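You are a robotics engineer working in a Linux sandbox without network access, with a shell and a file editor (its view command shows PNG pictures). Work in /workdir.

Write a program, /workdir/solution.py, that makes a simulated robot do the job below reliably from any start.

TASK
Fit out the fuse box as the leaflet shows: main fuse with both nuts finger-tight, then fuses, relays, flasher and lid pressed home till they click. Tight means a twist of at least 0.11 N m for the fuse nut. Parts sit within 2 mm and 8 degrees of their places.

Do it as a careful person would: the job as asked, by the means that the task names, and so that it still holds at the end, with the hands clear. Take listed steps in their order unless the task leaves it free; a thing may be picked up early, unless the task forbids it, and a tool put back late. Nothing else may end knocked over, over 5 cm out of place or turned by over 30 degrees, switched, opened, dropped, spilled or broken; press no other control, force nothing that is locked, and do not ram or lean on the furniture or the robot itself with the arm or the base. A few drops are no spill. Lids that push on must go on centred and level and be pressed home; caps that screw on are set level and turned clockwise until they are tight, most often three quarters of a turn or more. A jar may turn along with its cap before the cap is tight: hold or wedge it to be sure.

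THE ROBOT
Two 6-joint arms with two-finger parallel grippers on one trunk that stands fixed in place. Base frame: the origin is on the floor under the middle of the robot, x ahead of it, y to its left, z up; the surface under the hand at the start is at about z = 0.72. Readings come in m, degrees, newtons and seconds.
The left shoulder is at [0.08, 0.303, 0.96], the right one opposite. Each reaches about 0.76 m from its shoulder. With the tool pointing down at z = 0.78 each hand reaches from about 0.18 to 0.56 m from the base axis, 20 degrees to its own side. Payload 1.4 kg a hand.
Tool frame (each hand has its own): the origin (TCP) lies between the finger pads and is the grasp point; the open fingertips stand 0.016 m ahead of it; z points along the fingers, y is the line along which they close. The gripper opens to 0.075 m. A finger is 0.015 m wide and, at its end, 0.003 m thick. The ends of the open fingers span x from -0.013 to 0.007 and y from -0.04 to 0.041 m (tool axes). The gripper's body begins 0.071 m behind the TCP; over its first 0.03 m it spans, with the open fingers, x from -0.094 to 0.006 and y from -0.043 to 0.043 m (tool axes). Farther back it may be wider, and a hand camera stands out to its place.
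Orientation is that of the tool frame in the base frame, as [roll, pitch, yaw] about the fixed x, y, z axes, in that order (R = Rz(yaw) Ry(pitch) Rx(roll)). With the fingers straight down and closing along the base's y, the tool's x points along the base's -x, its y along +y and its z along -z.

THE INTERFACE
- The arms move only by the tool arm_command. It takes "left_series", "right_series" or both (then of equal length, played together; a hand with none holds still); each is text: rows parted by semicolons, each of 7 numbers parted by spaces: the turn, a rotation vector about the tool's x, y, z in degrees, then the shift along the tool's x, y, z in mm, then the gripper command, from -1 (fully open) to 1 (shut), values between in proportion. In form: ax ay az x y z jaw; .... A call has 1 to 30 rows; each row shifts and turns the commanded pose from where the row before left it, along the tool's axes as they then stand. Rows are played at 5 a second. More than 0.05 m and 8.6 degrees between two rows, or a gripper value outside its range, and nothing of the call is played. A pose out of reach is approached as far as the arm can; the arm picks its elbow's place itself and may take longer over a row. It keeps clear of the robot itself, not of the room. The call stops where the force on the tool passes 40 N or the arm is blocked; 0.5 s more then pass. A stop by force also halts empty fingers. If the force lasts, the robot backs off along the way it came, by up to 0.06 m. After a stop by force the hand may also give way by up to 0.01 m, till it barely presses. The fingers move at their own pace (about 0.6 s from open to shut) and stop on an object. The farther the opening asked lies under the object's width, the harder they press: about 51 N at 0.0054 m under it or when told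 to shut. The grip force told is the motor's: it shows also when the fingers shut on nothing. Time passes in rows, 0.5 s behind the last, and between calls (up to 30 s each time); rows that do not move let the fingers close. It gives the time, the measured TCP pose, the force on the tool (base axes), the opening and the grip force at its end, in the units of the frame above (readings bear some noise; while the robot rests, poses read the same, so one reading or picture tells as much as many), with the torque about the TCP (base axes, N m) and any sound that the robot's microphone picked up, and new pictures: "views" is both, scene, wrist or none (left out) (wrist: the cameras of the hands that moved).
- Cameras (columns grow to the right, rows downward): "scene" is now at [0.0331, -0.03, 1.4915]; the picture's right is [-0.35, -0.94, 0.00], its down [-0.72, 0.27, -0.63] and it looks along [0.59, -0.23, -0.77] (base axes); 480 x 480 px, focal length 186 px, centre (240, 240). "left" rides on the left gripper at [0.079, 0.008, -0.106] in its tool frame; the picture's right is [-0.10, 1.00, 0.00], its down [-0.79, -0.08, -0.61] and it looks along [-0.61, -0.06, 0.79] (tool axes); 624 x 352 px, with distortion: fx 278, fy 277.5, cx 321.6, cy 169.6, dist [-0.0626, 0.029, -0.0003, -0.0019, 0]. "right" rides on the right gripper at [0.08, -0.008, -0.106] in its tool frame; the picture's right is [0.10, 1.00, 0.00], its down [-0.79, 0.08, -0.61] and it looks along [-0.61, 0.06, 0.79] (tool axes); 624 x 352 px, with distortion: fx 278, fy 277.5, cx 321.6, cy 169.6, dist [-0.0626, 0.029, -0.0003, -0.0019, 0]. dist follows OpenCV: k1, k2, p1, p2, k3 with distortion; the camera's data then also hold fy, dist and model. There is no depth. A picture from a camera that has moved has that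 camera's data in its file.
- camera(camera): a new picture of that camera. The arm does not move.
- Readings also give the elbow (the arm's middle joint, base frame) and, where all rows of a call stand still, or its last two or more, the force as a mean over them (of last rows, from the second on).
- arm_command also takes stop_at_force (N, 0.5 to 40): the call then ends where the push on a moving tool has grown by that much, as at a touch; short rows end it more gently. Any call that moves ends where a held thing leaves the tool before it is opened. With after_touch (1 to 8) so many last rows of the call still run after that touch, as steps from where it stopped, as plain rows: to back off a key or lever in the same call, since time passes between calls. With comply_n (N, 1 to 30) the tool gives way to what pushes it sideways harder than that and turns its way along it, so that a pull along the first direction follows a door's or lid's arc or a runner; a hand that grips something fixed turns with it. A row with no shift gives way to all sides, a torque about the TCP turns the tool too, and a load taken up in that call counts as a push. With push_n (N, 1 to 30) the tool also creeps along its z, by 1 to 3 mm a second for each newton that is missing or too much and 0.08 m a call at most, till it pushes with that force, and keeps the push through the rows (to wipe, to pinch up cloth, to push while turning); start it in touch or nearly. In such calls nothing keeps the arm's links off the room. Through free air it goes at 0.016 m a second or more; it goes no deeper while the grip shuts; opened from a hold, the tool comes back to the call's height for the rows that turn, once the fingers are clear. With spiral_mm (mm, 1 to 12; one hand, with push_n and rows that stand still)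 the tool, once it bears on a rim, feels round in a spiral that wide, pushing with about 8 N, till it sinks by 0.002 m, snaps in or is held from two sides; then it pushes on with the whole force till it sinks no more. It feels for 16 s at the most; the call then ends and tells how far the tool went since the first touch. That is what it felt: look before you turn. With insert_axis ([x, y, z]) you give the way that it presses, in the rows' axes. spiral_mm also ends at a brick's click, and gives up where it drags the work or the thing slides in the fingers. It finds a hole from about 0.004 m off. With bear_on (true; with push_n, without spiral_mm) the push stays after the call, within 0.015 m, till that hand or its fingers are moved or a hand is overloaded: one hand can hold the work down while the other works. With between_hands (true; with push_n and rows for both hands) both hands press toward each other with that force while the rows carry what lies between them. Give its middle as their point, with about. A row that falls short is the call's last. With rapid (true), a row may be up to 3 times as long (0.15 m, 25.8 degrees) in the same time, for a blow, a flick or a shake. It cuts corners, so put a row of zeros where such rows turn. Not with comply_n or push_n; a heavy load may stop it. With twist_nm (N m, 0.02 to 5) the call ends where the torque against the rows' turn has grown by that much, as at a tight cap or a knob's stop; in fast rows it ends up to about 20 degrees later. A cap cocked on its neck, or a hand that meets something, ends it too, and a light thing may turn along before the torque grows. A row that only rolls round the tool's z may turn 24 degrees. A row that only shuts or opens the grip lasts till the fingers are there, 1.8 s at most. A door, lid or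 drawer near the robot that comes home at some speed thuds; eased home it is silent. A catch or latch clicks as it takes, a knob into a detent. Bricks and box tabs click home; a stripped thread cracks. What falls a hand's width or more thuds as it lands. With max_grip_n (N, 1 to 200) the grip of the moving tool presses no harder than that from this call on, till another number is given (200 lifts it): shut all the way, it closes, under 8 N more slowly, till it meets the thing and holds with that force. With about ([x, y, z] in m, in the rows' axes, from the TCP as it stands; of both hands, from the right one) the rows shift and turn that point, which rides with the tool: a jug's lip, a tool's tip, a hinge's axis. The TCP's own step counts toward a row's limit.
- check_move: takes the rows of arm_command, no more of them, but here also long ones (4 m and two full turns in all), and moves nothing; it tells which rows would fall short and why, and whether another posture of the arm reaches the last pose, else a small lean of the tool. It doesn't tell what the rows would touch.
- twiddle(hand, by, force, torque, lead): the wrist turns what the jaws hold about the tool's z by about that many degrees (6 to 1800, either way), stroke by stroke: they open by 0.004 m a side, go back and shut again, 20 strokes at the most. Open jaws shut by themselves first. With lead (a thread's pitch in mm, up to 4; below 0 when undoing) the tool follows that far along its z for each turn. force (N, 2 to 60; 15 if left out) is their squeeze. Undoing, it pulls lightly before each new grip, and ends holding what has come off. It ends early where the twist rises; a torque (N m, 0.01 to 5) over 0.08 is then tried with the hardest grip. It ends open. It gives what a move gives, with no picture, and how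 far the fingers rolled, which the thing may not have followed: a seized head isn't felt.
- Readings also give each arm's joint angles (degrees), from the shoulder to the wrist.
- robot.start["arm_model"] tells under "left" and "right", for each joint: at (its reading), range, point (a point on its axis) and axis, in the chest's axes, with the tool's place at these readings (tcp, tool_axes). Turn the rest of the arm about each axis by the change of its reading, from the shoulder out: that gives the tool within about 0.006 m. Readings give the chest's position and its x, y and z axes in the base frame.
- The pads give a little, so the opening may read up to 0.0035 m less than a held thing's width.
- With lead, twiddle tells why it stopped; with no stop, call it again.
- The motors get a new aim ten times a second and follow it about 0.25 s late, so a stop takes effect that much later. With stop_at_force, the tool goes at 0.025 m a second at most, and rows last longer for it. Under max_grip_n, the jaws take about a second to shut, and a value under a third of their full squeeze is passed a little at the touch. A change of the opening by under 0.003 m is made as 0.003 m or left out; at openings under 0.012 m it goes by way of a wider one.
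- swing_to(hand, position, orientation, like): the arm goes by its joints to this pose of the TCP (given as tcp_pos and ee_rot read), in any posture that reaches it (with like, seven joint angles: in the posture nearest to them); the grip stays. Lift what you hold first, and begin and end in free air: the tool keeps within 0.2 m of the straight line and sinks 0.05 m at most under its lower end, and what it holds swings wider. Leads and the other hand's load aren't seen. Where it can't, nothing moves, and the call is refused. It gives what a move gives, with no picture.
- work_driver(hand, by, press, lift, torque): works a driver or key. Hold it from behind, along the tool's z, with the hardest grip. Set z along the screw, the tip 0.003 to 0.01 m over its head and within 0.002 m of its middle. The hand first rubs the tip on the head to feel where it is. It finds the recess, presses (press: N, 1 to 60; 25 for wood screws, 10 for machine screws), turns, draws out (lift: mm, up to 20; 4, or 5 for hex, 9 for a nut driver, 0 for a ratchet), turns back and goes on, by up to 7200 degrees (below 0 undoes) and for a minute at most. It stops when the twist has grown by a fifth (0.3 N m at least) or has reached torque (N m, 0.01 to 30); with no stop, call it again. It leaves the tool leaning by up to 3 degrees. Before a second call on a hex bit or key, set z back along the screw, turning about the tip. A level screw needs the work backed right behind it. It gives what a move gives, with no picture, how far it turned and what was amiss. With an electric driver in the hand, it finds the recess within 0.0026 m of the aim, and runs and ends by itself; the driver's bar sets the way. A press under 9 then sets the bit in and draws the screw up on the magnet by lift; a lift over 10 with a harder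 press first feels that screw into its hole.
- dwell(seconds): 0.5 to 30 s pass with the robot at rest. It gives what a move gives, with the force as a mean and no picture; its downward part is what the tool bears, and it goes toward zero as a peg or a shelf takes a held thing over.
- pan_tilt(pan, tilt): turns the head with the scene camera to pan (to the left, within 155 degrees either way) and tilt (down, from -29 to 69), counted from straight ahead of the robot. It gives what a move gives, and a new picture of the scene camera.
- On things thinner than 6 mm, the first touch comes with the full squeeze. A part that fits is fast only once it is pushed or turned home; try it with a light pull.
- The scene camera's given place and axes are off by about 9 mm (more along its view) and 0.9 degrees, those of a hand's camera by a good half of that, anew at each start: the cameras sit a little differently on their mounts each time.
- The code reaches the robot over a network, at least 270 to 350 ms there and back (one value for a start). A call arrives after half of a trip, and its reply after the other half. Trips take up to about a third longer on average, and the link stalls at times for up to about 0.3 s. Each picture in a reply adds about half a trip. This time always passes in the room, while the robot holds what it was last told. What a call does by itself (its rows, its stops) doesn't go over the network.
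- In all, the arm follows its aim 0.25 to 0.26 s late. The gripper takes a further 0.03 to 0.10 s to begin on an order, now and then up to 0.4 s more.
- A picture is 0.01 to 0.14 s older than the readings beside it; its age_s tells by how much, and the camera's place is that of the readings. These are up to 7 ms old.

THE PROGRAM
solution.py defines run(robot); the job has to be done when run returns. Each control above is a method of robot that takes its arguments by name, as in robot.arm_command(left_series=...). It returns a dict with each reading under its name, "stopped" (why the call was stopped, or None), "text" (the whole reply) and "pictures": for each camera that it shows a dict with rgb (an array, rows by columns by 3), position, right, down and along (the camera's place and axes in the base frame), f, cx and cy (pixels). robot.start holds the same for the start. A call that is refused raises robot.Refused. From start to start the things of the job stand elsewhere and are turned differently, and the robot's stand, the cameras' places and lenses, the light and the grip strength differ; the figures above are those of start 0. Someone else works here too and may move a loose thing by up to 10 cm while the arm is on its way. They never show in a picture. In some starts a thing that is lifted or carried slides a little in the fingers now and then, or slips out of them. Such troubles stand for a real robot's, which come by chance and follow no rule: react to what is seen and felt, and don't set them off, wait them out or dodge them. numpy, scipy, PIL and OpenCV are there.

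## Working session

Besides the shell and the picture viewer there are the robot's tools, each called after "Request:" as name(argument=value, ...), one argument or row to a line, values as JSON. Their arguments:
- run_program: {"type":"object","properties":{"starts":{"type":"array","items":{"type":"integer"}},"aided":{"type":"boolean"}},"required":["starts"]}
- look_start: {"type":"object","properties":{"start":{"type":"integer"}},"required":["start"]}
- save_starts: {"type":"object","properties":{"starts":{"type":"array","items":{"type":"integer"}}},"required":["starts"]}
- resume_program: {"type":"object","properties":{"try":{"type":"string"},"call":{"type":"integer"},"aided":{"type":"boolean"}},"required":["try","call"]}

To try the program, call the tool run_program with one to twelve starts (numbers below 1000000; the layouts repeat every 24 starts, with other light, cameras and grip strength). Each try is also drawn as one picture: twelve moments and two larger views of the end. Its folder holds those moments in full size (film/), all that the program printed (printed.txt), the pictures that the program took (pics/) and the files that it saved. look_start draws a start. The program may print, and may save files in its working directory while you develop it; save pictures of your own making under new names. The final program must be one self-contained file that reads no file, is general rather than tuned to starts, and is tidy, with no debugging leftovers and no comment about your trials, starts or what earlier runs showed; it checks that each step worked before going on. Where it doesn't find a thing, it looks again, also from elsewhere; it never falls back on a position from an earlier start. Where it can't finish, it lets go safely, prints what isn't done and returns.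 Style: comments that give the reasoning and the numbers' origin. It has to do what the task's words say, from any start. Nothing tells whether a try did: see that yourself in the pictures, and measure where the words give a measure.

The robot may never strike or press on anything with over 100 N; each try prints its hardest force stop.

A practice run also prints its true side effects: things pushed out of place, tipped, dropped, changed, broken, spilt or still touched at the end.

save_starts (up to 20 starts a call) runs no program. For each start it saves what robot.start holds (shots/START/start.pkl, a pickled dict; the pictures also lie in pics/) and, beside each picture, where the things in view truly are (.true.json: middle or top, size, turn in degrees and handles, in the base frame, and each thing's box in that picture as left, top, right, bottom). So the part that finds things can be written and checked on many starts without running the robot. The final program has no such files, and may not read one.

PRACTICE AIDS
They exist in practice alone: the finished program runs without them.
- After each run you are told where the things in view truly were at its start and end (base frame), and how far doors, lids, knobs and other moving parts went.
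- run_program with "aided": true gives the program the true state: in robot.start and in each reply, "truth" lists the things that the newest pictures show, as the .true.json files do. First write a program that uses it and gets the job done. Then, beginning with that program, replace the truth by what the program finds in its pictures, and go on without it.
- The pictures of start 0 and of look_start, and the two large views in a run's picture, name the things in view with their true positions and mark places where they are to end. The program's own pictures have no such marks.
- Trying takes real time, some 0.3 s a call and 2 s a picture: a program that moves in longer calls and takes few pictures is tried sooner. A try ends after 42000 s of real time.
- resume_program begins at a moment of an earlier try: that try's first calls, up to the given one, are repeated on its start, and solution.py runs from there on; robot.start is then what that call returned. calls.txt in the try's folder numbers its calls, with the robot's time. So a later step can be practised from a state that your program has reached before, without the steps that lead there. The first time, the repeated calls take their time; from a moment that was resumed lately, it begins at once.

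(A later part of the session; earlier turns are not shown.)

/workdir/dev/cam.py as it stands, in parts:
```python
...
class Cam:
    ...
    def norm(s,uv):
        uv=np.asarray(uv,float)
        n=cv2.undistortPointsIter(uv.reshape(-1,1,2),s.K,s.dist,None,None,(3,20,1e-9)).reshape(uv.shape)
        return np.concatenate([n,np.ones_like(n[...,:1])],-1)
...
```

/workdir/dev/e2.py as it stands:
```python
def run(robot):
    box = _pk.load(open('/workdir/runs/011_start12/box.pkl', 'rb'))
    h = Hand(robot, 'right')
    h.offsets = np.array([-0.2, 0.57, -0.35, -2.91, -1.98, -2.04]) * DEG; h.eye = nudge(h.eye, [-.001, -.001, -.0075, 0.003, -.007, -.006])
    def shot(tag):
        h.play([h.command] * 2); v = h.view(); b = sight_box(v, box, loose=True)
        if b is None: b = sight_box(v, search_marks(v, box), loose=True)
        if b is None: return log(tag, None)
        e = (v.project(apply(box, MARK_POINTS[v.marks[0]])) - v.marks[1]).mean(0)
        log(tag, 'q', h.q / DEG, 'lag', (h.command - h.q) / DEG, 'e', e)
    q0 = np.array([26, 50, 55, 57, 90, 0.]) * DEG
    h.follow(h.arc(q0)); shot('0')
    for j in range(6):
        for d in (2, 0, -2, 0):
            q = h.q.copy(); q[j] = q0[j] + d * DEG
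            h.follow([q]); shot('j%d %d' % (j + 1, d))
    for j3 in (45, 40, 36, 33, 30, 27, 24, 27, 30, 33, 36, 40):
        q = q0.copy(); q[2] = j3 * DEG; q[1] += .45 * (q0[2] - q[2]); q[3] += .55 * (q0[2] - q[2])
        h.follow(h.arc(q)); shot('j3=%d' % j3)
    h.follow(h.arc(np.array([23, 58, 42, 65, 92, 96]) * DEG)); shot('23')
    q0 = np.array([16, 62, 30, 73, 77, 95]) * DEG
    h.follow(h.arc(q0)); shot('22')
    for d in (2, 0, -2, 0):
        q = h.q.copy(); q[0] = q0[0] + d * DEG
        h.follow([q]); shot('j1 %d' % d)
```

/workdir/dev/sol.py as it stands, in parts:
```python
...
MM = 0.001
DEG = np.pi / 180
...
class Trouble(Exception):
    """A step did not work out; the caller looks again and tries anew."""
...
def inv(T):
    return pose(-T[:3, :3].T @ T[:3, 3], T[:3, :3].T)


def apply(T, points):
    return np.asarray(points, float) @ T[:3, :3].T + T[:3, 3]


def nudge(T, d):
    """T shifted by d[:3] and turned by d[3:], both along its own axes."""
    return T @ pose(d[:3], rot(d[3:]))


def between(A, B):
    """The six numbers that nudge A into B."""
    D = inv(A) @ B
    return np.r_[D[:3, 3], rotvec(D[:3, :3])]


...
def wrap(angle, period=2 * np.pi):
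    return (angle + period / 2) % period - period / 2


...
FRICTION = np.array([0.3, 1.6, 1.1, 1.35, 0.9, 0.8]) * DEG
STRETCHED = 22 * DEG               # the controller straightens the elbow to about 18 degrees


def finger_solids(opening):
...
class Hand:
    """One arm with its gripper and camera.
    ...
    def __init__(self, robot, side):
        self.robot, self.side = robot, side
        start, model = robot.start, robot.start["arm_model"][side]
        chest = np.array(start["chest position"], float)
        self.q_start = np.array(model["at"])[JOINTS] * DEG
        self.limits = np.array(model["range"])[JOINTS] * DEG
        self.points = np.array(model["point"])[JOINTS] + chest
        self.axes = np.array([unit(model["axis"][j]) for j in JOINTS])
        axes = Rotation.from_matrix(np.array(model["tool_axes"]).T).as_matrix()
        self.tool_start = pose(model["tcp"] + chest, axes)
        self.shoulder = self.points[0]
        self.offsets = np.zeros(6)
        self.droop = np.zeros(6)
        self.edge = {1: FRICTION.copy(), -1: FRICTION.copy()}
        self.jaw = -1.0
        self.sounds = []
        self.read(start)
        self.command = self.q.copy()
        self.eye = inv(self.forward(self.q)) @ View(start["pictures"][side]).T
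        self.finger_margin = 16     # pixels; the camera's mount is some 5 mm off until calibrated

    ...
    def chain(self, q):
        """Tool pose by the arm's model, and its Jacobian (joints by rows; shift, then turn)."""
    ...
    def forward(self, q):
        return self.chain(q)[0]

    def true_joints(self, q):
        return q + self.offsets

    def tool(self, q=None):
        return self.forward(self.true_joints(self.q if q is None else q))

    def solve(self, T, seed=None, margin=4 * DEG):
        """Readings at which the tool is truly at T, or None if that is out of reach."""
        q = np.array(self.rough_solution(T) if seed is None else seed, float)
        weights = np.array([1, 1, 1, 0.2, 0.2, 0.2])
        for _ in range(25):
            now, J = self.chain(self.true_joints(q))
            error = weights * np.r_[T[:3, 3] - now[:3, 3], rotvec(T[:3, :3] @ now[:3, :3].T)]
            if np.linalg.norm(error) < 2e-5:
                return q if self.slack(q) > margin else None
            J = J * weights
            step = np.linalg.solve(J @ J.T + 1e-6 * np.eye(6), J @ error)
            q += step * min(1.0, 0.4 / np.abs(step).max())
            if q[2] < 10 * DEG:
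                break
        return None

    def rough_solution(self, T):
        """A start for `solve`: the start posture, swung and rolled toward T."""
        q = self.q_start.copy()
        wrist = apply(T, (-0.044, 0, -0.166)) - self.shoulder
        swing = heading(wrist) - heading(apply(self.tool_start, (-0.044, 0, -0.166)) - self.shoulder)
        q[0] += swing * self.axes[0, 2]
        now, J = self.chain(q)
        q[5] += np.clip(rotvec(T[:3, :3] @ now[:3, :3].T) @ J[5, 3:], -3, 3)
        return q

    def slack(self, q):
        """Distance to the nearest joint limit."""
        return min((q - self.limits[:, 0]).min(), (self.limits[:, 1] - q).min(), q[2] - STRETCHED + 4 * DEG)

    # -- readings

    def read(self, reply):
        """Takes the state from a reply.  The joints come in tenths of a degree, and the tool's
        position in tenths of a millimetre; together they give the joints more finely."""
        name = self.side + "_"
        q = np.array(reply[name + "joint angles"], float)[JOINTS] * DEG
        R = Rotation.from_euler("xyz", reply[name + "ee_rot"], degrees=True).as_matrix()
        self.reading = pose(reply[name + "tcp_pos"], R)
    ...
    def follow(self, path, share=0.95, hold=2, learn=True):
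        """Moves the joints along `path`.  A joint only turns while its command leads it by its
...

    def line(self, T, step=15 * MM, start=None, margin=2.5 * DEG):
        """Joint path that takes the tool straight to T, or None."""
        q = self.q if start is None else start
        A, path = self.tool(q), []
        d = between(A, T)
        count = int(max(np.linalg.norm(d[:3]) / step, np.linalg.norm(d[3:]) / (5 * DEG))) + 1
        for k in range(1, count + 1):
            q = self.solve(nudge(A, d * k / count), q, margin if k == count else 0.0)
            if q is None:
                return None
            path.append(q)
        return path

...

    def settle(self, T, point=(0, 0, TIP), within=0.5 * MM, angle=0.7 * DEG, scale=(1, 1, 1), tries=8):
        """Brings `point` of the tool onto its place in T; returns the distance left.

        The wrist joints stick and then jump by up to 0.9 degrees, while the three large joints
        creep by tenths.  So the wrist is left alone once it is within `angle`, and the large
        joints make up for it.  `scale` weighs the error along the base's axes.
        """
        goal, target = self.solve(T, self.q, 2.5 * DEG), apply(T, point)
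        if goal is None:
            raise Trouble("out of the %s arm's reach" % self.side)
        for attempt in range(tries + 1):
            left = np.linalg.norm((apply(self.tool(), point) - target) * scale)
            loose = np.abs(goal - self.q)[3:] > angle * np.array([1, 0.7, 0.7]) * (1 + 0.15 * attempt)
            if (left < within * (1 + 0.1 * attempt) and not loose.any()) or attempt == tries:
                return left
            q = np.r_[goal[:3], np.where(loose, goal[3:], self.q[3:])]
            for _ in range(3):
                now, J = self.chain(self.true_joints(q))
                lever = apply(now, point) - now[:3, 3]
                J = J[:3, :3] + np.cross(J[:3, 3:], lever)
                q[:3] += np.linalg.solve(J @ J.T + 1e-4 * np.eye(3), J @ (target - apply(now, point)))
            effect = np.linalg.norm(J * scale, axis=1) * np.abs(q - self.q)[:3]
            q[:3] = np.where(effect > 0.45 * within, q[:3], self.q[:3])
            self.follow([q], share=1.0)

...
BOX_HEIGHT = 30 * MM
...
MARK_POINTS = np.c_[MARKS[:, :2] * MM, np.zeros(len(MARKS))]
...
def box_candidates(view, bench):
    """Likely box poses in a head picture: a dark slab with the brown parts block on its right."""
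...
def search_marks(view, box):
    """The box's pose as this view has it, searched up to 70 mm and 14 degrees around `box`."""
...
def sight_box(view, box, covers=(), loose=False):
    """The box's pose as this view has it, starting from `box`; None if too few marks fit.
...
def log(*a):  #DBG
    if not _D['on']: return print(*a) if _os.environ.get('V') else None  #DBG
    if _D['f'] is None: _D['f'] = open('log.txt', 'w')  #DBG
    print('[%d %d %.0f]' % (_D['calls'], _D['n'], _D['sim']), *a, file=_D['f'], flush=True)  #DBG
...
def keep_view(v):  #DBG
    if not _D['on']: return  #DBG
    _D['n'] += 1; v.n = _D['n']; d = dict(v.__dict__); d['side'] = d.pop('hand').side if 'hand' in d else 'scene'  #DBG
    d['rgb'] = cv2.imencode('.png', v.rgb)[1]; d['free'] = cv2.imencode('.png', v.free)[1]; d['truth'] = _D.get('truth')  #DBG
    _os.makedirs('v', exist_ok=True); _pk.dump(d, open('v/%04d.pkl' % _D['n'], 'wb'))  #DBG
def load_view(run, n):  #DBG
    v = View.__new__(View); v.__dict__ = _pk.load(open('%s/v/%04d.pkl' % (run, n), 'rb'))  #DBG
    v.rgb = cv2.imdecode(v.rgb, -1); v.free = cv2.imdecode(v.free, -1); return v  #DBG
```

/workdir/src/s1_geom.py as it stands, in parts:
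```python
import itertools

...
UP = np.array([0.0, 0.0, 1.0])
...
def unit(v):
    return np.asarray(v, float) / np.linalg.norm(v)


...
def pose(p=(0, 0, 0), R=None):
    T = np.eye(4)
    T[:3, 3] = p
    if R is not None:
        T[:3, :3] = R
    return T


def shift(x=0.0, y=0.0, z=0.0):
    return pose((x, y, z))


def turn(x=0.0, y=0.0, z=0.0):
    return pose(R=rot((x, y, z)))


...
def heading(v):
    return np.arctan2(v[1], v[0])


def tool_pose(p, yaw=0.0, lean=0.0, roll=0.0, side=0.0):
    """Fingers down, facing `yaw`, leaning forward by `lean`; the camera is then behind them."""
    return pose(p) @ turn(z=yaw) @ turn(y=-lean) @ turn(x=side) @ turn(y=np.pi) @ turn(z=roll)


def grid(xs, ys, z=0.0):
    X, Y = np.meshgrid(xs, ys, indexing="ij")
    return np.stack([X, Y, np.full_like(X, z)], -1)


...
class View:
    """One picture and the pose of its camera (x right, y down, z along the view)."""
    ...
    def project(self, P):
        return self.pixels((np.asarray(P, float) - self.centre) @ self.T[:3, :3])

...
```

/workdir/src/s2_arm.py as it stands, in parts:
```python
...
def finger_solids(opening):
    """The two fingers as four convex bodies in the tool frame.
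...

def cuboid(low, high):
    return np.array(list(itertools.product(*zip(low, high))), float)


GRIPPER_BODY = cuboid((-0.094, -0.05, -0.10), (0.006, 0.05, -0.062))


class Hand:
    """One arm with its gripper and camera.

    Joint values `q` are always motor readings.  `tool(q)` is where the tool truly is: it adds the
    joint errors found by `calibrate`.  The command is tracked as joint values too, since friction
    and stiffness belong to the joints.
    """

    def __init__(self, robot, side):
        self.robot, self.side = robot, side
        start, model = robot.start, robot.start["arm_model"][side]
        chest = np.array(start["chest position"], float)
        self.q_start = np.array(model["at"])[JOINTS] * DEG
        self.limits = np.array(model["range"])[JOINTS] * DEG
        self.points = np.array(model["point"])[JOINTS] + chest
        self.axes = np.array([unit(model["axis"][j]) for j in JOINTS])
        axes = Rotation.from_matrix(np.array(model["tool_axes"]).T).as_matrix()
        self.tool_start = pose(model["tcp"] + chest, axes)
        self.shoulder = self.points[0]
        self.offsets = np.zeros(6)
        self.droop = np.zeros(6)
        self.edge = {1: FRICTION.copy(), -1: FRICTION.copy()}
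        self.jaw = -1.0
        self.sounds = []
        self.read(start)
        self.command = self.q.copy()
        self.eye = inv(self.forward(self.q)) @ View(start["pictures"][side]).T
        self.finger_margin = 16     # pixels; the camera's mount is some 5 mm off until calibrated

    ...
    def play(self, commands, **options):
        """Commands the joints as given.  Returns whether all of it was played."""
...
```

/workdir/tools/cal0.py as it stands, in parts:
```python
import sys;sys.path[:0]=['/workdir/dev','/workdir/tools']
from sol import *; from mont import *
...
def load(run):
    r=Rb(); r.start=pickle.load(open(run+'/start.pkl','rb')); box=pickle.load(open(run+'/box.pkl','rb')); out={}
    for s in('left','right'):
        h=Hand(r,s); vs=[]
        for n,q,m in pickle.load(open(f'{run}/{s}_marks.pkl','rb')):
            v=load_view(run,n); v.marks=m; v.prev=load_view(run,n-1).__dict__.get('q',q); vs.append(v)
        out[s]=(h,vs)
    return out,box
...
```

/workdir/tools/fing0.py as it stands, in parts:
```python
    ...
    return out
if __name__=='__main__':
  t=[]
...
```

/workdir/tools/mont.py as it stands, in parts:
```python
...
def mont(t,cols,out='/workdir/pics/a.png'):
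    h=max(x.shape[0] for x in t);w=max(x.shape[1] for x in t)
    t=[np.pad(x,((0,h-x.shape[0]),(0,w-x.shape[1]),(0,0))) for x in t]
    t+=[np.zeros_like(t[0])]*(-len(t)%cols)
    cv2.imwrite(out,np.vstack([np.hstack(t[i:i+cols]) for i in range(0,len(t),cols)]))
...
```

View /workdir/pics/a.png

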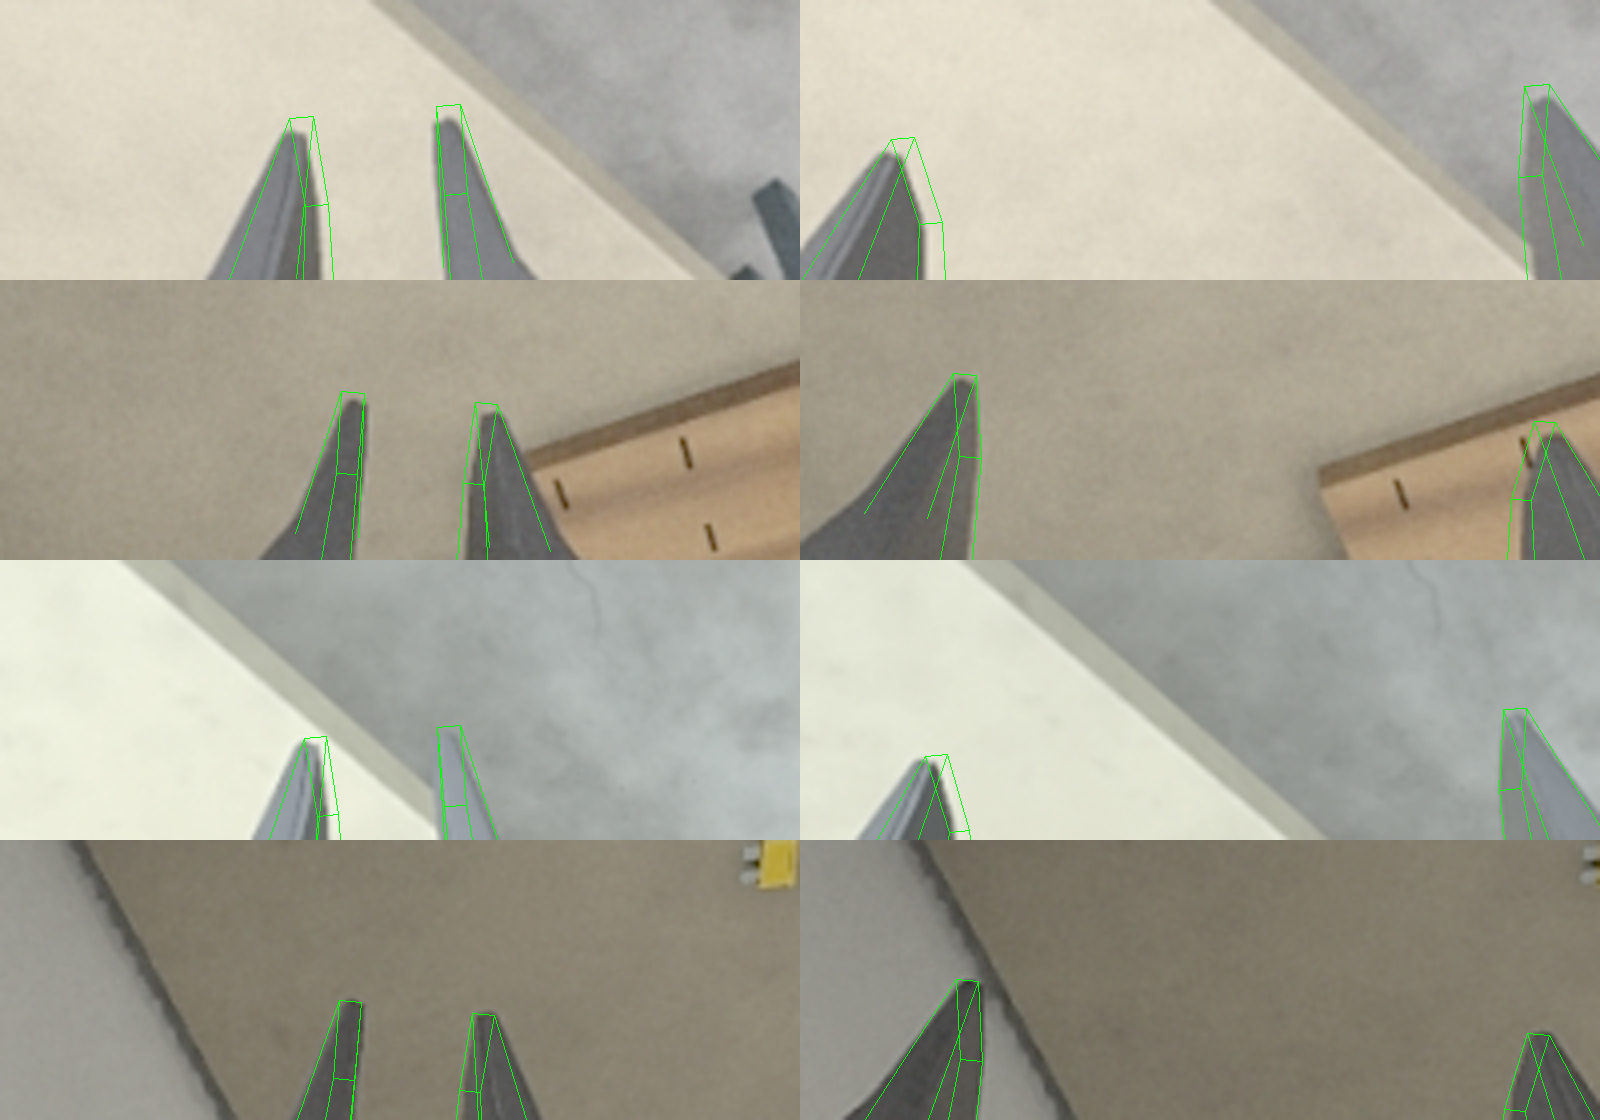

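```bash
cd /workdir && cat > tools/vm.py <<'E'
# vm.py RUN cols scale n1 n2 a-b ... : montage of kept views
import sys;sys.path[:0]=['/workdir/dev','/workdir/tools']
from sol import *; from mont import *
import glob
def R(r):
    if r=='.': return sorted(glob.glob('/workdir/runs/*_start*'))[-1]
    return r if '/' in r else sorted(glob.glob('/workdir/runs/'+r+('' if 'start' in r else '_*')))[-1]
def nums(args):
    return [n for a in args for n in (range(int(a.split('-')[0]),int(a.split('-')[1])+1) if '-' in a else [int(a)])]
if __name__=='__main__':
    run=R(sys.argv[1]);t=[];args=sys.argv[4:];crop=None
    if args[0].startswith('c'): crop=[int(x) for x in args[0][1:].split(',')] if len(args[0])>1 else [222,60,200,150];args=args[1:]
    for n in nums(args):
        v=load_view(run,n);im=v.rgb[:,:,::-1]
        if crop: im=im[crop[1]:crop[1]+crop[3],crop[0]:crop[0]+crop[2]]
        sc=float(sys.argv[3]);im=cv2.resize(np.ascontiguousarray(im),None,fx=sc,fy=sc,interpolation=cv2.INTER_AREA if sc<1 else cv2.INTER_CUBIC)
        cv2.putText(im,'%d%s'%(n,v.side[0]),(3,14),0,.5,(0,255,255),1);t.append(im)
    mont(t,int(sys.argv[2]))
E
grep -c survey runs/011_start12/log.txt; grep -E 'survey|no view' runs/011_start12/log.txt | cut -c1-80 | head -30; python3 tools/vm.py 011_start12 4 0.68 50-69
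```

```text
22
[106 50 279] survey right [ 0.41 -0.01  0.71] 0
[108 51 283] survey right [ 0.37 -0.14  0.71] -10
[110 52 288] survey right [ 0.34 -0.27  0.71] -20
[112 53 293] survey right [ 0.31 -0.4   0.71] -20
[114 54 297] survey right [ 0.43 -0.44  0.71] -5
[116 55 302] survey right [ 0.47 -0.3   0.71] -5
[118 56 306] survey right [ 0.5  -0.17  0.71] 0
[120 57 310] survey right [ 0.53 -0.04  0.71] 10
[122 58 316] survey right [ 0.66 -0.07  0.71] 30
[124 59 320] survey right [ 0.63 -0.21  0.71] 20
[126 60 324] survey right [ 0.59 -0.34  0.71] 10
[128 61 328] survey right [ 0.56 -0.47  0.71] 10
[130 62 333] survey right [ 0.68 -0.5   0.71] 30
[132 63 338] survey right [ 0.71 -0.37  0.71] 30
[134 64 342] survey right [ 0.74 -0.23  0.71] 35
[136 65 346] survey right [ 0.77 -0.1   0.71] 45
[150 71 376] survey left [0.47 0.25 0.71] -5
[152 72 380] survey left [0.44 0.12 0.71] -5
[154 73 385] survey left [0.57 0.09 0.71] 15
[156 74 389] survey left [0.6  0.22 0.71] 15
[158 75 393] survey left [0.72 0.19 0.71] 35
[160 76 398] survey left [0.69 0.06 0.71] 35
[160 76 398] no view [0.81 0.03 0.71]
[160 76 398] no view [0.84 0.16 0.71]
```

View /workdir/pics/a.png

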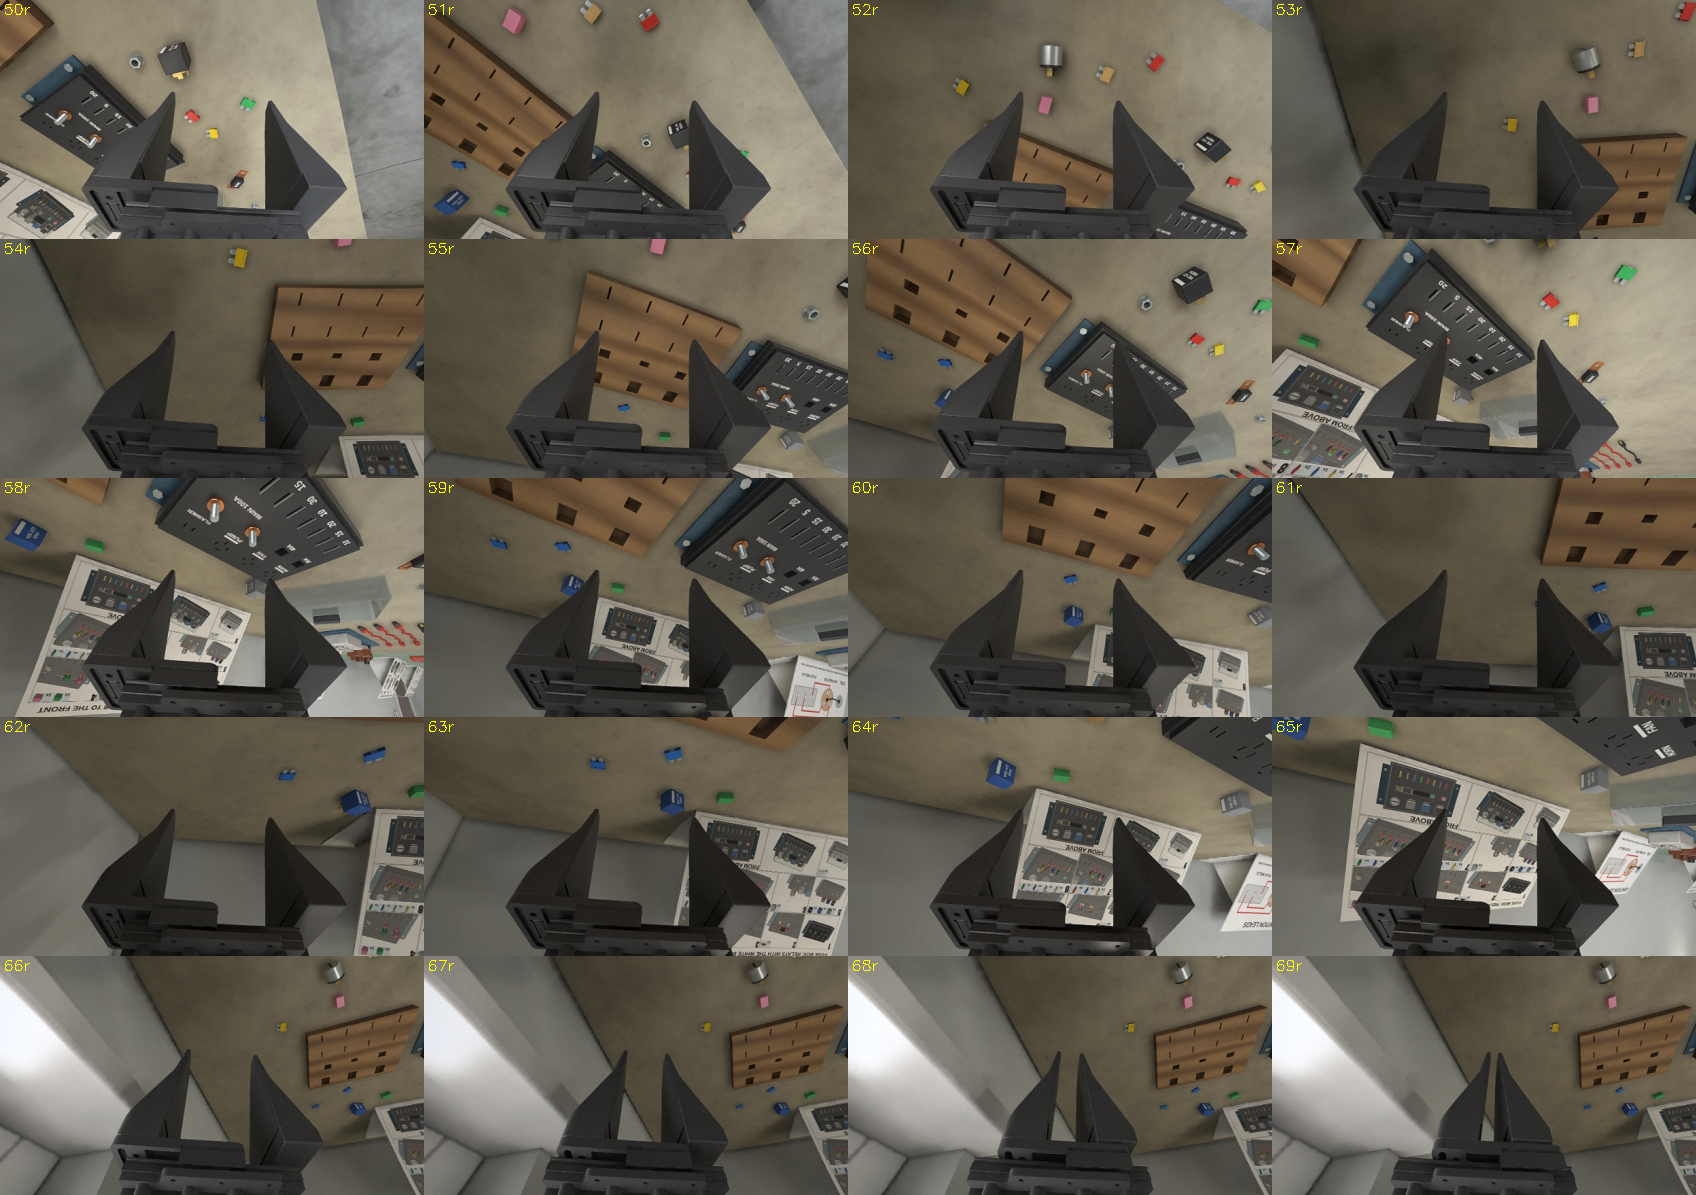

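```bash
cd /workdir && cat > tools/truth.py <<'E'
import json,glob,numpy as np
def truth(s):
    out=[]
    for f in glob.glob(f'/workdir/shots/{s%24}/pics/*.true.json'):
        for t in json.load(open(f))['things']:
            if not any(u['name']==t['name'] and u['centre']==t['centre'] for u in out):out.append(t)
    return out
JOB=('fuse','relay','flasher')
if __name__=='__main__':
    for s in range(24):
        T=[t for t in truth(s) if any(k in t['name'] for k in JOB) and t['name']!='fuse block']
        d=[min(np.hypot(t['centre'][0]-.06,t['centre'][1]-y) for y in(.3,-.3)) for t in T]
        print(s,len(T),'min %.2f'%min(d),*['%s %.3f;'%(t['name'].replace(' amp fuse','').replace('fuse box ',''),x) for t,x in zip(T,d) if x>.63])
E
python3 tools/truth.py
```

```text
0 14 min 0.27 ten 0.632; horn relay 0.685; fan relay 0.639; lid 0.658;
1 16 min 0.32 thirty 0.638; fifteen 0.689;
2 16 min 0.18
3 16 min 0.21
4 16 min 0.23
5 16 min 0.20 pump relay 0.639;
6 16 min 0.24 ten 0.659;
7 16 min 0.23
8 16 min 0.23
9 16 min 0.25 ten 0.642; five 0.685;
10 16 min 0.22 horn relay 0.639;
11 16 min 0.33 thirty 0.674; fifteen 0.662;
12 16 min 0.28 fan relay 0.703; pump relay 0.719; cartridge fuse 0.696;
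13 16 min 0.15
14 16 min 0.22
15 16 min 0.23
16 16 min 0.16 fifteen 0.674;
17 16 min 0.21
18 16 min 0.28 ten 0.644; fifteen 0.630; twenty 0.700; ten 0.721; cartridge fuse 0.692;
19 16 min 0.24 fuse nut 0.687;
20 16 min 0.21 twenty 0.651;
21 16 min 0.21 fuse nut 0.632;
22 16 min 0.20
23 16 min 0.22 ten 0.634; cartridge fuse 0.667;
```

```bash
cd /workdir && python3 - <<'E'
s=open('src/s2_arm.py').read()
a=s.index("    def true_joints"); b=s.index("    # -- readings")
s=s[:a]+'''    def tool(self, q=None):
        return self.forward((self.q if q is None else q) + self.offsets)

    def angles(self, T):
        """The arm's six angles for tool poses T, each up to a sign and a constant; NaN if too far.

        Shoulder, elbow and wrist pitch work in one upright plane, in which a point is written as a
        complex number: reach + i height.
        """
        wrist = T[..., :3, :3] @ self.wrist + T[..., :3, 3] - self.shoulder
        swing = np.arctan2(wrist[..., 1], wrist[..., 0])
        flat = (T[..., 0, :3] + 1j * T[..., 1, :3]) * np.exp(-1j * swing)[..., None]
        x, y, z = np.moveaxis(flat.real + 1j * T[..., 2, :3], -1, 0)
        z = z / np.abs(z)
        upper, fore, short = self.links
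        span = np.hypot(wrist[..., 0], wrist[..., 1]) + 1j * wrist[..., 2] - short * z - self.hinge
        cosine = (np.abs(span) ** 2 - upper ** 2 - fore ** 2) / (2 * upper * fore)
        bend = np.arccos(np.where(np.abs(cosine) < 1, cosine, np.nan))
        lift = np.angle(span) + np.arctan2(fore * np.sin(bend), upper + fore * np.cos(bend))
        return np.stack([swing, lift, bend, wrap(np.angle(z) - lift + bend), np.arcsin(flat.imag[..., 2].clip(-1, 1)),
                         np.arctan2((y / z).imag, -(x / z).imag)], -1)

    def postures(self, T, elbow=BENT, margin=4 * DEG):
        """Readings at which the tool is truly at the poses T; NaN where the arm cannot take them."""
        q = self.angles(T) * self.signs + self.zeros - self.offsets
        fine = ((q > self.limits[:, 0] + margin) & (q < self.limits[:, 1] - margin)).all(-1) & (q[..., 2] > elbow)
        return np.where(fine[..., None], q, np.nan)

    def solve(self, T, elbow=STRETCHED, margin=2 * DEG):
        q = self.postures(T, elbow, margin)
        if np.isnan(q[0]):
            raise Trouble("out of the %s arm's reach" % self.side)
        return q

'''+s[b:]
s=s.replace('''        self.shoulder = self.points[0]
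        self.offsets = np.zeros(6)
        self.droop = np.zeros(6)
''','''        self.shoulder, hinge, elbow, pitch, yaw, _ = self.points
        wrist = yaw + self.axes[4] * ((pitch - yaw) @ self.axes[4])     # where the last two axes meet
        self.wrist = apply(inv(self.tool_start), wrist)
        self.hinge = np.linalg.norm((hinge - self.shoulder)[:2]) + 1j * (hinge - self.shoulder)[2]
        self.links = np.linalg.norm([elbow - hinge, pitch - elbow, wrist - pitch], axis=1)
        self.signs = np.sign(self.angles(self.forward(self.q_start + 0.01)) - self.angles(self.tool_start))
        self.zeros = self.q_start - self.signs * self.angles(self.tool_start)
        self.offsets = np.zeros(6)
''')
s=s.replace('''STRETCHED = 22 * DEG               # the controller straightens the elbow to about 18 degrees
''','''STRETCHED = 22 * DEG               # the controller straightens the elbow to about 18 degrees
BENT = 42 * DEG                    # with a straighter elbow the hand strays sideways, unseen by the readings
''')
s=s.replace("self.chain(self.true_joints(q))","self.chain(q + self.offsets)")
a=s.index("    def line("); b=s.index("    def settle(")
s=s[:a]+'''    def line(self, T, step=15 * MM, start=None):
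        """Joint path that takes the tool straight to T."""
        A = self.tool(start)
        d = between(A, T)
        count = int(max(np.linalg.norm(d[:3]) / step, np.linalg.norm(d[3:]) / (5 * DEG))) + 1
        return [self.solve(nudge(A, d * k / count), STRETCHED - 4 * DEG, DEG) for k in range(1, count + 1)]

    def arc(self, goal, start=None):
        """Joint path that turns all joints evenly, in steps of about a row."""
        q = self.q if start is None else start
        count = int(np.abs((goal - q) / [4, 4, 4, 5, 6, 7]).max() / DEG) + 1
        return [q + (goal - q) * k / count for k in range(1, count + 1)]

    def go(self, T, step=15 * MM, **options):
        self.follow(self.line(T, step), **options)

'''+s[b:]
s=s.replace('''        goal, target = self.solve(T, self.q, 2.5 * DEG), apply(T, point)
        if goal is None:
            raise Trouble("out of the %s arm's reach" % self.side)
''','''        goal, target = self.solve(T), apply(T, point)
''')
open('src/s2_arm.py','w').write(s)
E
tools/build; cat > /tmp/t.py <<'E'
import sys;sys.path[:0]=['/workdir/dev','/workdir/tools']
from sol import *; import pickle
class Rb: pass
for s in (0,5):
  r=Rb();r.start=pickle.load(open(f'shots/{s}/start.pkl','rb'))
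  for side in('left','right'):
    h=Hand(r,side);rng=np.random.default_rng(0)
    q=rng.uniform([-60,0,25,0,30,-110],[60,80,120,80,150,110],(300,6))*DEG
    T=np.array([h.forward(x) for x in q]);p=h.postures(T,0,0)
    e=np.array([between(h.forward(a),b) for a,b in zip(p,T) if not np.isnan(a[0])])
    print(side,h.signs,h.zeros/DEG,h.wrist/MM,h.links/MM,np.isnan(p[:,0]).sum(),np.abs(e).max(0)/[MM,MM,MM,DEG,DEG,DEG],np.nanmax(np.abs(p-q),0)/DEG)
E
python3 /tmp/t.py
```

```text
left [-1. -1.  1. -1.  1. -1.] [  0.01  89.99  13.75 -13.74  90.     0.01] [ -43.97    0.04 -166.23] [264.04 252.19  74.  ] 0 [0.17 0.15 0.02 0.01 0.01 0.01] [0.03 0.11 0.24 0.12 0.02 0.03]
right [ 1. -1.  1. -1. -1.  1.] [  0.    90.    13.77 -13.76  90.     0.  ] [ -43.98    0.02 -166.31] [264.01 252.23  74.04] 0 [0.05 0.06 0.   0.   0.   0.  ] [0.02 0.05 0.12 0.06 0.02 0.01]
left [-1. -1.  1. -1.  1. -1.] [  0.    90.    13.74 -13.75  90.     0.  ] [ -43.96    0.   -166.33] [264.02 252.3   73.96] 0 [0.05 0.04 0.02 0.01 0.01 0.01] [0.01 0.04 0.08 0.05 0.01 0.02]
right [ 1. -1.  1. -1. -1.  1.] [  0.01  90.    13.76 -13.75  90.     0.  ] [ -44.     -0.03 -166.28] [264.04 252.26  74.03] 0 [0.04 0.05 0.01 0.01 0.   0.  ] [0.01 0.03 0.06 0.03 0.   0.01]
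```

```bash
cd /workdir && python3 - <<'E'
s=open('src/s1_geom.py').read()
a=s.index("def tool_pose"); b=s.index("def grid")
s=s[:a]+'''def poses(p, R):
    """A stack of poses."""
    T = np.zeros(np.broadcast_shapes(np.shape(p)[:-1], R.shape[:-2]) + (4, 4))
    T[..., :3, :3], T[..., :3, 3], T[..., 3, 3] = R, p, 1.0
    return T


def attitudes(yaw, lean=0.0, roll=0.0, side=0.0):
    """Tool orientations: fingers down, facing `yaw`, leaning forward by `lean` and to the left by
    `side`.  Without roll the camera is behind the fingers."""
    yaw, lean, roll, side = np.broadcast_arrays(yaw, lean, roll, side)
    R = Rotation.from_euler("ZYX", np.stack([yaw, -lean, side], -1))
    return (R * Rotation.from_euler("YZ", np.stack([np.full(roll.shape, np.pi), roll], -1))).as_matrix()


def combinations(*values):
    """Every combination of the values, as one flat array for each argument."""
    return [a.ravel() for a in np.meshgrid(*values, indexing="ij")]


def cuboid(low, high):
    return np.array(list(itertools.product(*zip(low, high))), float)


def fill(corners, spacing):
    """Points on the faces of a body whose eight corners are ordered as those of `cuboid`."""
    corners = np.reshape(corners, (2, 2, 2, 3))
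    shares = [np.linspace(0, 1, int(np.linalg.norm(np.diff(corners, axis=k), axis=-1).max() / spacing) + 2) for k in range(3)]
    a, b, c = combinations(*shares)
    skin = (a % 1) * (b % 1) * (c % 1) == 0
    return np.einsum("in,jn,kn,ijkd->nd", *[np.array([1 - s[skin], s[skin]]) for s in (a, b, c)], corners)


'''+s[b:]
open('src/s1_geom.py','w').write(s)
s=open('src/s2_arm.py').read()
a=s.index("def cuboid"); b=s.index("GRIPPER_BODY =")
s=s[:a]+s[b:]
s=s.replace('''

class Hand:''','''

@functools.lru_cache(maxsize=64)
def gripper_points(opening):
    """Points of the gripper and the wrist, and the distance that each must keep from things."""
    fingers = finger_solids(opening)
    groups = [(fill(fingers[k], 3 * MM), 0.0) for k in (0, 2)] + [(fill(fingers[k], 10 * MM), 4.0) for k in (1, 3)]
    groups += [(fill(GRIPPER_BODY, 14 * MM), 6.0),
               (np.linspace((-0.01, 0, -0.115), (0.07, 0, -0.115), 7), 14.0),    # the camera's stalk
               ([(0.086, 0, -0.114)], 24.0),                                     # the camera
               ([(-0.044, 0, z) for z in (-0.125, -0.15, -0.17, -0.2, -0.24)], 48.0)]
    return (np.vstack([points for points, _ in groups]).astype(np.float32),
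            np.concatenate([np.full(len(points), radius * MM, np.float32) for points, radius in groups]))


class Hand:''',1)
s=s.replace("        self.finger_margin =","        self.eye_drawn = self.eye.copy()\n        self.sightings = []\n        self.finger_margin =")
open('src/s2_arm.py','w').write(s)
s=open('src/s1_geom.py').read().replace("import itertools","import functools\nimport itertools")
open('src/s1_geom.py','w').write(s)
E
cat > src/s4_cal.py <<'E'


# ---------------------------------------------------------------- calibration
# The readings are some degrees and millimetres off, anew at each start.  Pictures of the box from a
# dozen postures give each joint's error, the camera's place on the gripper and the box's pose.

# Spread of the unknowns: joints, the camera's shift and turn; the box's x, y, z and yaw.
ARM_SPREAD = np.r_[np.array([0.7, 0.7, 0.7, 2, 2, 2]) * DEG, [4 * MM] * 3, [0.4 * DEG] * 3]
BOX_SPREAD = np.array([30 * MM, 30 * MM, 3 * MM, 6 * DEG])
PLAY = np.array([0.1, 0.04, 0.04, 0.06, 0.08, 0.08]) * DEG     # of each joint, unseen by its motor


def mark_errors(hand, view, box, joints, eye):
    view.T = hand.forward(joints) @ eye
    return (view.project(apply(box, MARK_POINTS[view.marks[0]])) - view.marks[1]).ravel()


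def whitener(hand, view, box):
    """Weights for a picture's mark errors: the joints' play moves all of its marks together."""
    q = view.q + hand.offsets
    errors = np.array([mark_errors(hand, view, box, q + d, hand.eye) for d in np.vstack([np.zeros(6), np.diag(PLAY)])])
    sway = errors[1:] - errors[0]
    return np.linalg.inv(np.linalg.cholesky(sway.T @ sway + 0.2 ** 2 * np.eye(sway.shape[1])))


def calibrate(hands, box, bench):
    """Fits the hands to their sightings of the box and of their own fingers; returns the box."""
    hands = [hand for hand in hands if hand.sightings]
    weights = [[whitener(hand, view, box) for view in hand.sightings] for hand in hands]
    origin = shift(z=bench + BOX_HEIGHT - box[2, 3]) @ box

    def unpack(x):
        d = x[:4] * BOX_SPREAD
        arms = x[4:].reshape(-1, 12) * ARM_SPREAD
        return origin @ shift(*d[:3]) @ turn(z=d[3]), [(y[:6], nudge(hand.eye_drawn, y[6:])) for hand, y in zip(hands, arms)]

    def errors(x):
        box, arms = unpack(x)
        parts = [x]
        for hand, (offsets, eye), weight in zip(hands, arms, weights):
            parts += [W @ mark_errors(hand, view, box, view.q + offsets, eye) for view, W in zip(hand.sightings, weight)]
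            parts.append(finger_errors(hand, eye))
        return np.concatenate(parts)

    start = np.concatenate([np.zeros(4)] + [np.r_[hand.offsets, between(hand.eye_drawn, hand.eye)] / ARM_SPREAD for hand in hands])
    fit = least_squares(errors, start, loss="soft_l1", f_scale=2.5, max_nfev=8, ftol=1e-3)
    box, arms = unpack(fit.x)
    for hand, arm in zip(hands, arms):
        hand.offsets, hand.eye = arm
        log('cal', hand.side, len(hand.sightings), hand.offsets / DEG, between(hand.eye_drawn, hand.eye) / [MM, MM, MM, DEG, DEG, DEG], box[:3, 3] / MM, '%.2f %.2f' % (heading(box[:, 0]) / DEG, fit.fun.std()))  #DBG
    return box


def finger_errors(hand, eye):
    return np.zeros(0)
E
cat > src/s5_room.py <<'E'


# ---------------------------------------------------------------- moving about the bench

def solid(T, low, high):
    """An obstacle: the pose of its middle and its half size.  `low` and `high` are in mm."""
    low, high = np.array(low) * MM, np.array(high) * MM
    return T @ pose((low + high) / 2), (high - low) / 2


def clearances(T, points, radii, solids):
    """For each of the poses T, the least room between the points that ride on it and the solids."""
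    room = np.full(len(T), 0.05, np.float32)
    world = points @ T[:, :3, :3].transpose(0, 2, 1).astype(np.float32) + T[:, None, :3, 3].astype(np.float32)
    low, high = world.min((0, 1)) - 0.1, world.max((0, 1)) + 0.1
    for S, half in solids:
        extent = np.abs(S[:3, :3]) @ half
        if (S[:3, 3] + extent < low).any() or (S[:3, 3] - extent > high).any():
            continue
        outside = np.abs((world - S[:3, 3].astype(np.float32)) @ S[:3, :3].astype(np.float32)) - half.astype(np.float32)
        inside = np.minimum(np.maximum(np.maximum(outside[..., 0], outside[..., 1]), outside[..., 2]), 0)
        np.maximum(outside, 0, out=outside)
        room = np.minimum(room, (np.sqrt(np.einsum("npd,npd->np", outside, outside)) + inside - radii).min(1))
    return room


class Room:
    """What is known of the bench, and the moves that keep clear of it."""

    def __init__(self, robot):
        self.robot = robot
        self.hands = [Hand(robot, "left"), Hand(robot, "right")]
        self.bench = 0.72           # as the task gives it, until the pictures tell it better
        self.box = None
        self.parts = []
        self.surveyed = False

    def nearest_first(self, point):
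        return sorted(self.hands, key=lambda hand: np.linalg.norm(hand.shoulder - point))

    def other(self, hand):
        return self.hands[hand is self.hands[0]]

    def solids(self, without=()):
        box = self.box
        solids = [solid(box, (235, -400, -30), (500, 600, 300))]      # the leaflets
        if not self.surveyed:
            return solids + [solid(box, (-600, -900, -30), (600, 900, 35))]
        return solids

    def room(self, hand, T, opening=None, without=(), floor=True):
        """Clearance of the gripper, and of what it holds, at each of the poses T."""
        points, radii = gripper_points(round(hand.opening if opening is None else opening, 3))
        T = np.reshape(T, (-1, 4, 4))
        room = clearances(T, points, radii, self.solids(without))
        if floor:
            room = np.minimum(room, (T[:, 2, :3] @ points.T + T[:, 2, 3:] - radii).min(1) - self.bench)
        return room

    def first_clear(self, hand, T, cost, needed, elbow=BENT, **options):
        """The postures for the poses T that are in reach and clear of things, cheapest first."""
        q = hand.postures(T, elbow)
        fine = np.flatnonzero(~np.isnan(q[:, 0]))
        fine = fine[np.argsort(cost(q)[fine])]
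        for first in range(0, len(fine), 16):
            some = fine[first:first + 16]
            yield from q[some[self.room(hand, T[some], **options) > needed]]

    def route(self, hand, goal, start=None):
        """A joint path to the posture `goal` that keeps 20 mm from everything where it can."""
        start = hand.q if start is None else start
        ends = np.array([hand.tool(start), hand.tool(goal)])
        needed = min(20 * MM, self.room(hand, ends).min()) - 2 * MM
        best = None
        for rise in (0.0, 0.03, 0.06, 0.1, 0.15):
            stops = [start]
            for T in ends:
                up = max(0.0, ends[:, 2, 3].min() + rise - T[2, 3])
                for inward in (0.0, 0.4, 1.0):       # a stretched arm can rise only by drawing in
                    q = hand.postures(pose(up * (UP - inward * unit((T[:3, 3] - hand.shoulder) * (1, 1, 0)))) @ T, STRETCHED, DEG)
                    if up > 0 and not np.isnan(q[0]):
                        stops.append(q)
                        break
            path = [q for a, b in zip(stops, stops[1:] + [goal]) for q in hand.arc(b, a)]
            halves = [(a + b) / 2 for a, b in zip([start] + path, path)]
            room = min(self.room(hand, [hand.tool(q) for q in qs]).min() for qs in (path, halves))
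            if best is None or room > best[0]:
                best = room, path
            if room > needed:
                break
        if best[0] < min(needed, 4 * MM):
            raise Trouble("no clear way for the %s arm" % hand.side)
        return best[1]

    def travel(self, hand, goal):
        hand.follow(self.route(hand, goal))

    def park(self, hand):
        """Out to the side, where the hand is in the way of neither the other one nor the head."""
        side = np.sign(hand.shoulder[1])
        goal = hand.solve(pose((0.26, side * 0.42, self.bench + 0.23), attitudes(side * 30 * DEG)))
        if np.abs(goal - hand.q).max() > 4 * DEG:
            hand.follow(hand.arc(goal) if self.box is None else self.route(hand, goal))

    def view_poses(self, hand, target, distance, lean, roll, side=0.0, off=20 * DEG):
        """Tool poses that show `target` from `distance`, `off` away from the fingers' direction."""
        R = attitudes(heading(target - hand.shoulder), lean, roll, side)
        sight = R @ [-np.sin(off), 0, np.cos(off)]
        return poses(target - sight * distance[:, None] - R @ hand.eye[:3, 3], R), sight

    def view_posture(self, hand, target, near, needed=25 * MM):
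        """A posture that shows `target` steeply from about the distance `near`, or None."""
        distance, lean, roll = combinations(near * np.array([1, 1.15, 1.3, 1.5, 1.8]), np.arange(-30, 56, 5) * DEG,
                                            np.arange(-90, 91, 30) * DEG)
        T, sight = self.view_poses(hand, target, distance, lean, roll)
        cost = np.log(distance / np.clip(-sight[:, 2], 0.05, 1) ** 1.5)
        return next(self.first_clear(hand, T, lambda q: cost + 0.15 * np.abs(q[:, 5] - hand.q[5]) + 0.05 * np.abs(roll), needed), None)

    def picture(self, hand, posture):
        self.travel(hand, posture)
        hand.play([hand.command])       # the arm creeps on for a moment
        return hand.view()

    # -- finding the box, and calibrating the arms on it

    def scene(self, pan=0.0, tilt=55.0):
        view = View(self.robot.pan_tilt(pan=pan, tilt=tilt)["pictures"]["scene"])
        keep_view(view)  #DBG
        return view

    def sight(self, hand, view):
        """Measures the box's marks in a picture, for the calibration."""
        seen = sight_box(view, self.box, loose=True) if len(hand.sightings) > 3 else None
        if seen is None:
            seen = sight_box(view, search_marks(view, self.box), loose=True)
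        if seen is not None:
            hand.sightings.append(view)
        return seen

    def find_box(self):
        for pan in (0.0, -20.0, 20.0):
            for box in box_candidates(self.scene(pan), self.bench):
                self.box = box
                hand = self.nearest_first(box[:3, 3])[0]
                posture = self.view_posture(hand, box[:3, 3], 0.28, 60 * MM)
                seen = None if posture is None else self.sight(hand, self.picture(hand, posture))
                if seen is not None:
                    self.box = calibrate([hand], box, self.bench)
                    return
                self.park(hand)
        raise Trouble("the fuse box was not found")

    def study_box(self, hand, count=12):
        """Looks at the box from postures that differ as much as the arm allows."""
        target = self.box[:3, 3]
        distance, lean, roll, side = combinations([0.21, 0.26, 0.31], np.arange(-30, 46, 7.5) * DEG,
                                                  np.arange(-100, 101, 25) * DEG, np.arange(-30, 31, 15) * DEG)
        T, sight = self.view_poses(hand, target, distance, lean, roll, side)
        steep = sight[:, 2] < -0.6
        if not hand.sightings:
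            self.sight(hand, self.picture(hand, self.view_posture(hand, target, 0.28, 60 * MM)))
            self.box = calibrate([hand], self.box, self.bench)
        options = np.array(list(self.first_clear(hand, T[steep], lambda q: q[:, 0], 45 * MM)))
        weights = np.array([1, 1, 1, 1, 1, 0.5])
        chosen = [hand.q]
        while len(chosen) < count:
            chosen.append(options[np.linalg.norm((options[:, None] - chosen) * weights, axis=2).min(1).argmax()])
        chosen = chosen[1:]
        while chosen:
            posture = chosen.pop(int(np.argmin([np.linalg.norm(q - hand.q) for q in chosen])))
            if self.sight(hand, self.picture(hand, posture)) is not None and len(hand.sightings) in (2, 4, 7):
                calibrate([hand], self.box, self.bench)
        self.box = calibrate(self.hands, self.box, self.bench)

    def survey(self, hand):
        """Pictures of this hand's share of the bench around the box, row by row."""
        views = []
        for row, x in enumerate((-0.22, -0.11, 0.0, 0.1, 0.19)):
            for y in np.arange(0.27, -0.45, -0.17)[::(1, -1)[row % 2]]:
                target = apply(self.box, (x, y, -BOX_HEIGHT))
                posture = self.view_posture(hand, target, 0.26) if self.nearest_first(target)[0] is hand else None
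                if posture is not None:
                    views.append(self.picture(hand, posture))
        return views
E
cat > dev/e3.py <<'E'


def run(robot):
    r = Room(robot)
    _pk.dump(robot.start, open('start.pkl', 'wb'))
    for h in r.hands: r.park(h)
    r.find_box()
    out = {}
    for h in r.nearest_first(r.box[:3, 3]):
        r.study_box(h)
        log('survey', h.side)
        out[h.side] = [v.n for v in r.survey(h)]
        r.park(h)
        _pk.dump([(v.n, v.q, v.marks) for v in h.sightings], open(h.side + '_marks.pkl', 'wb'))
    _pk.dump(r.box, open('box.pkl', 'wb'))
    _pk.dump((out, {h.side: (h.offsets, h.eye) for h in r.hands}), open('survey.pkl', 'wb'))
E
tools/build dev/e3.py
```

```text
(no output)
```

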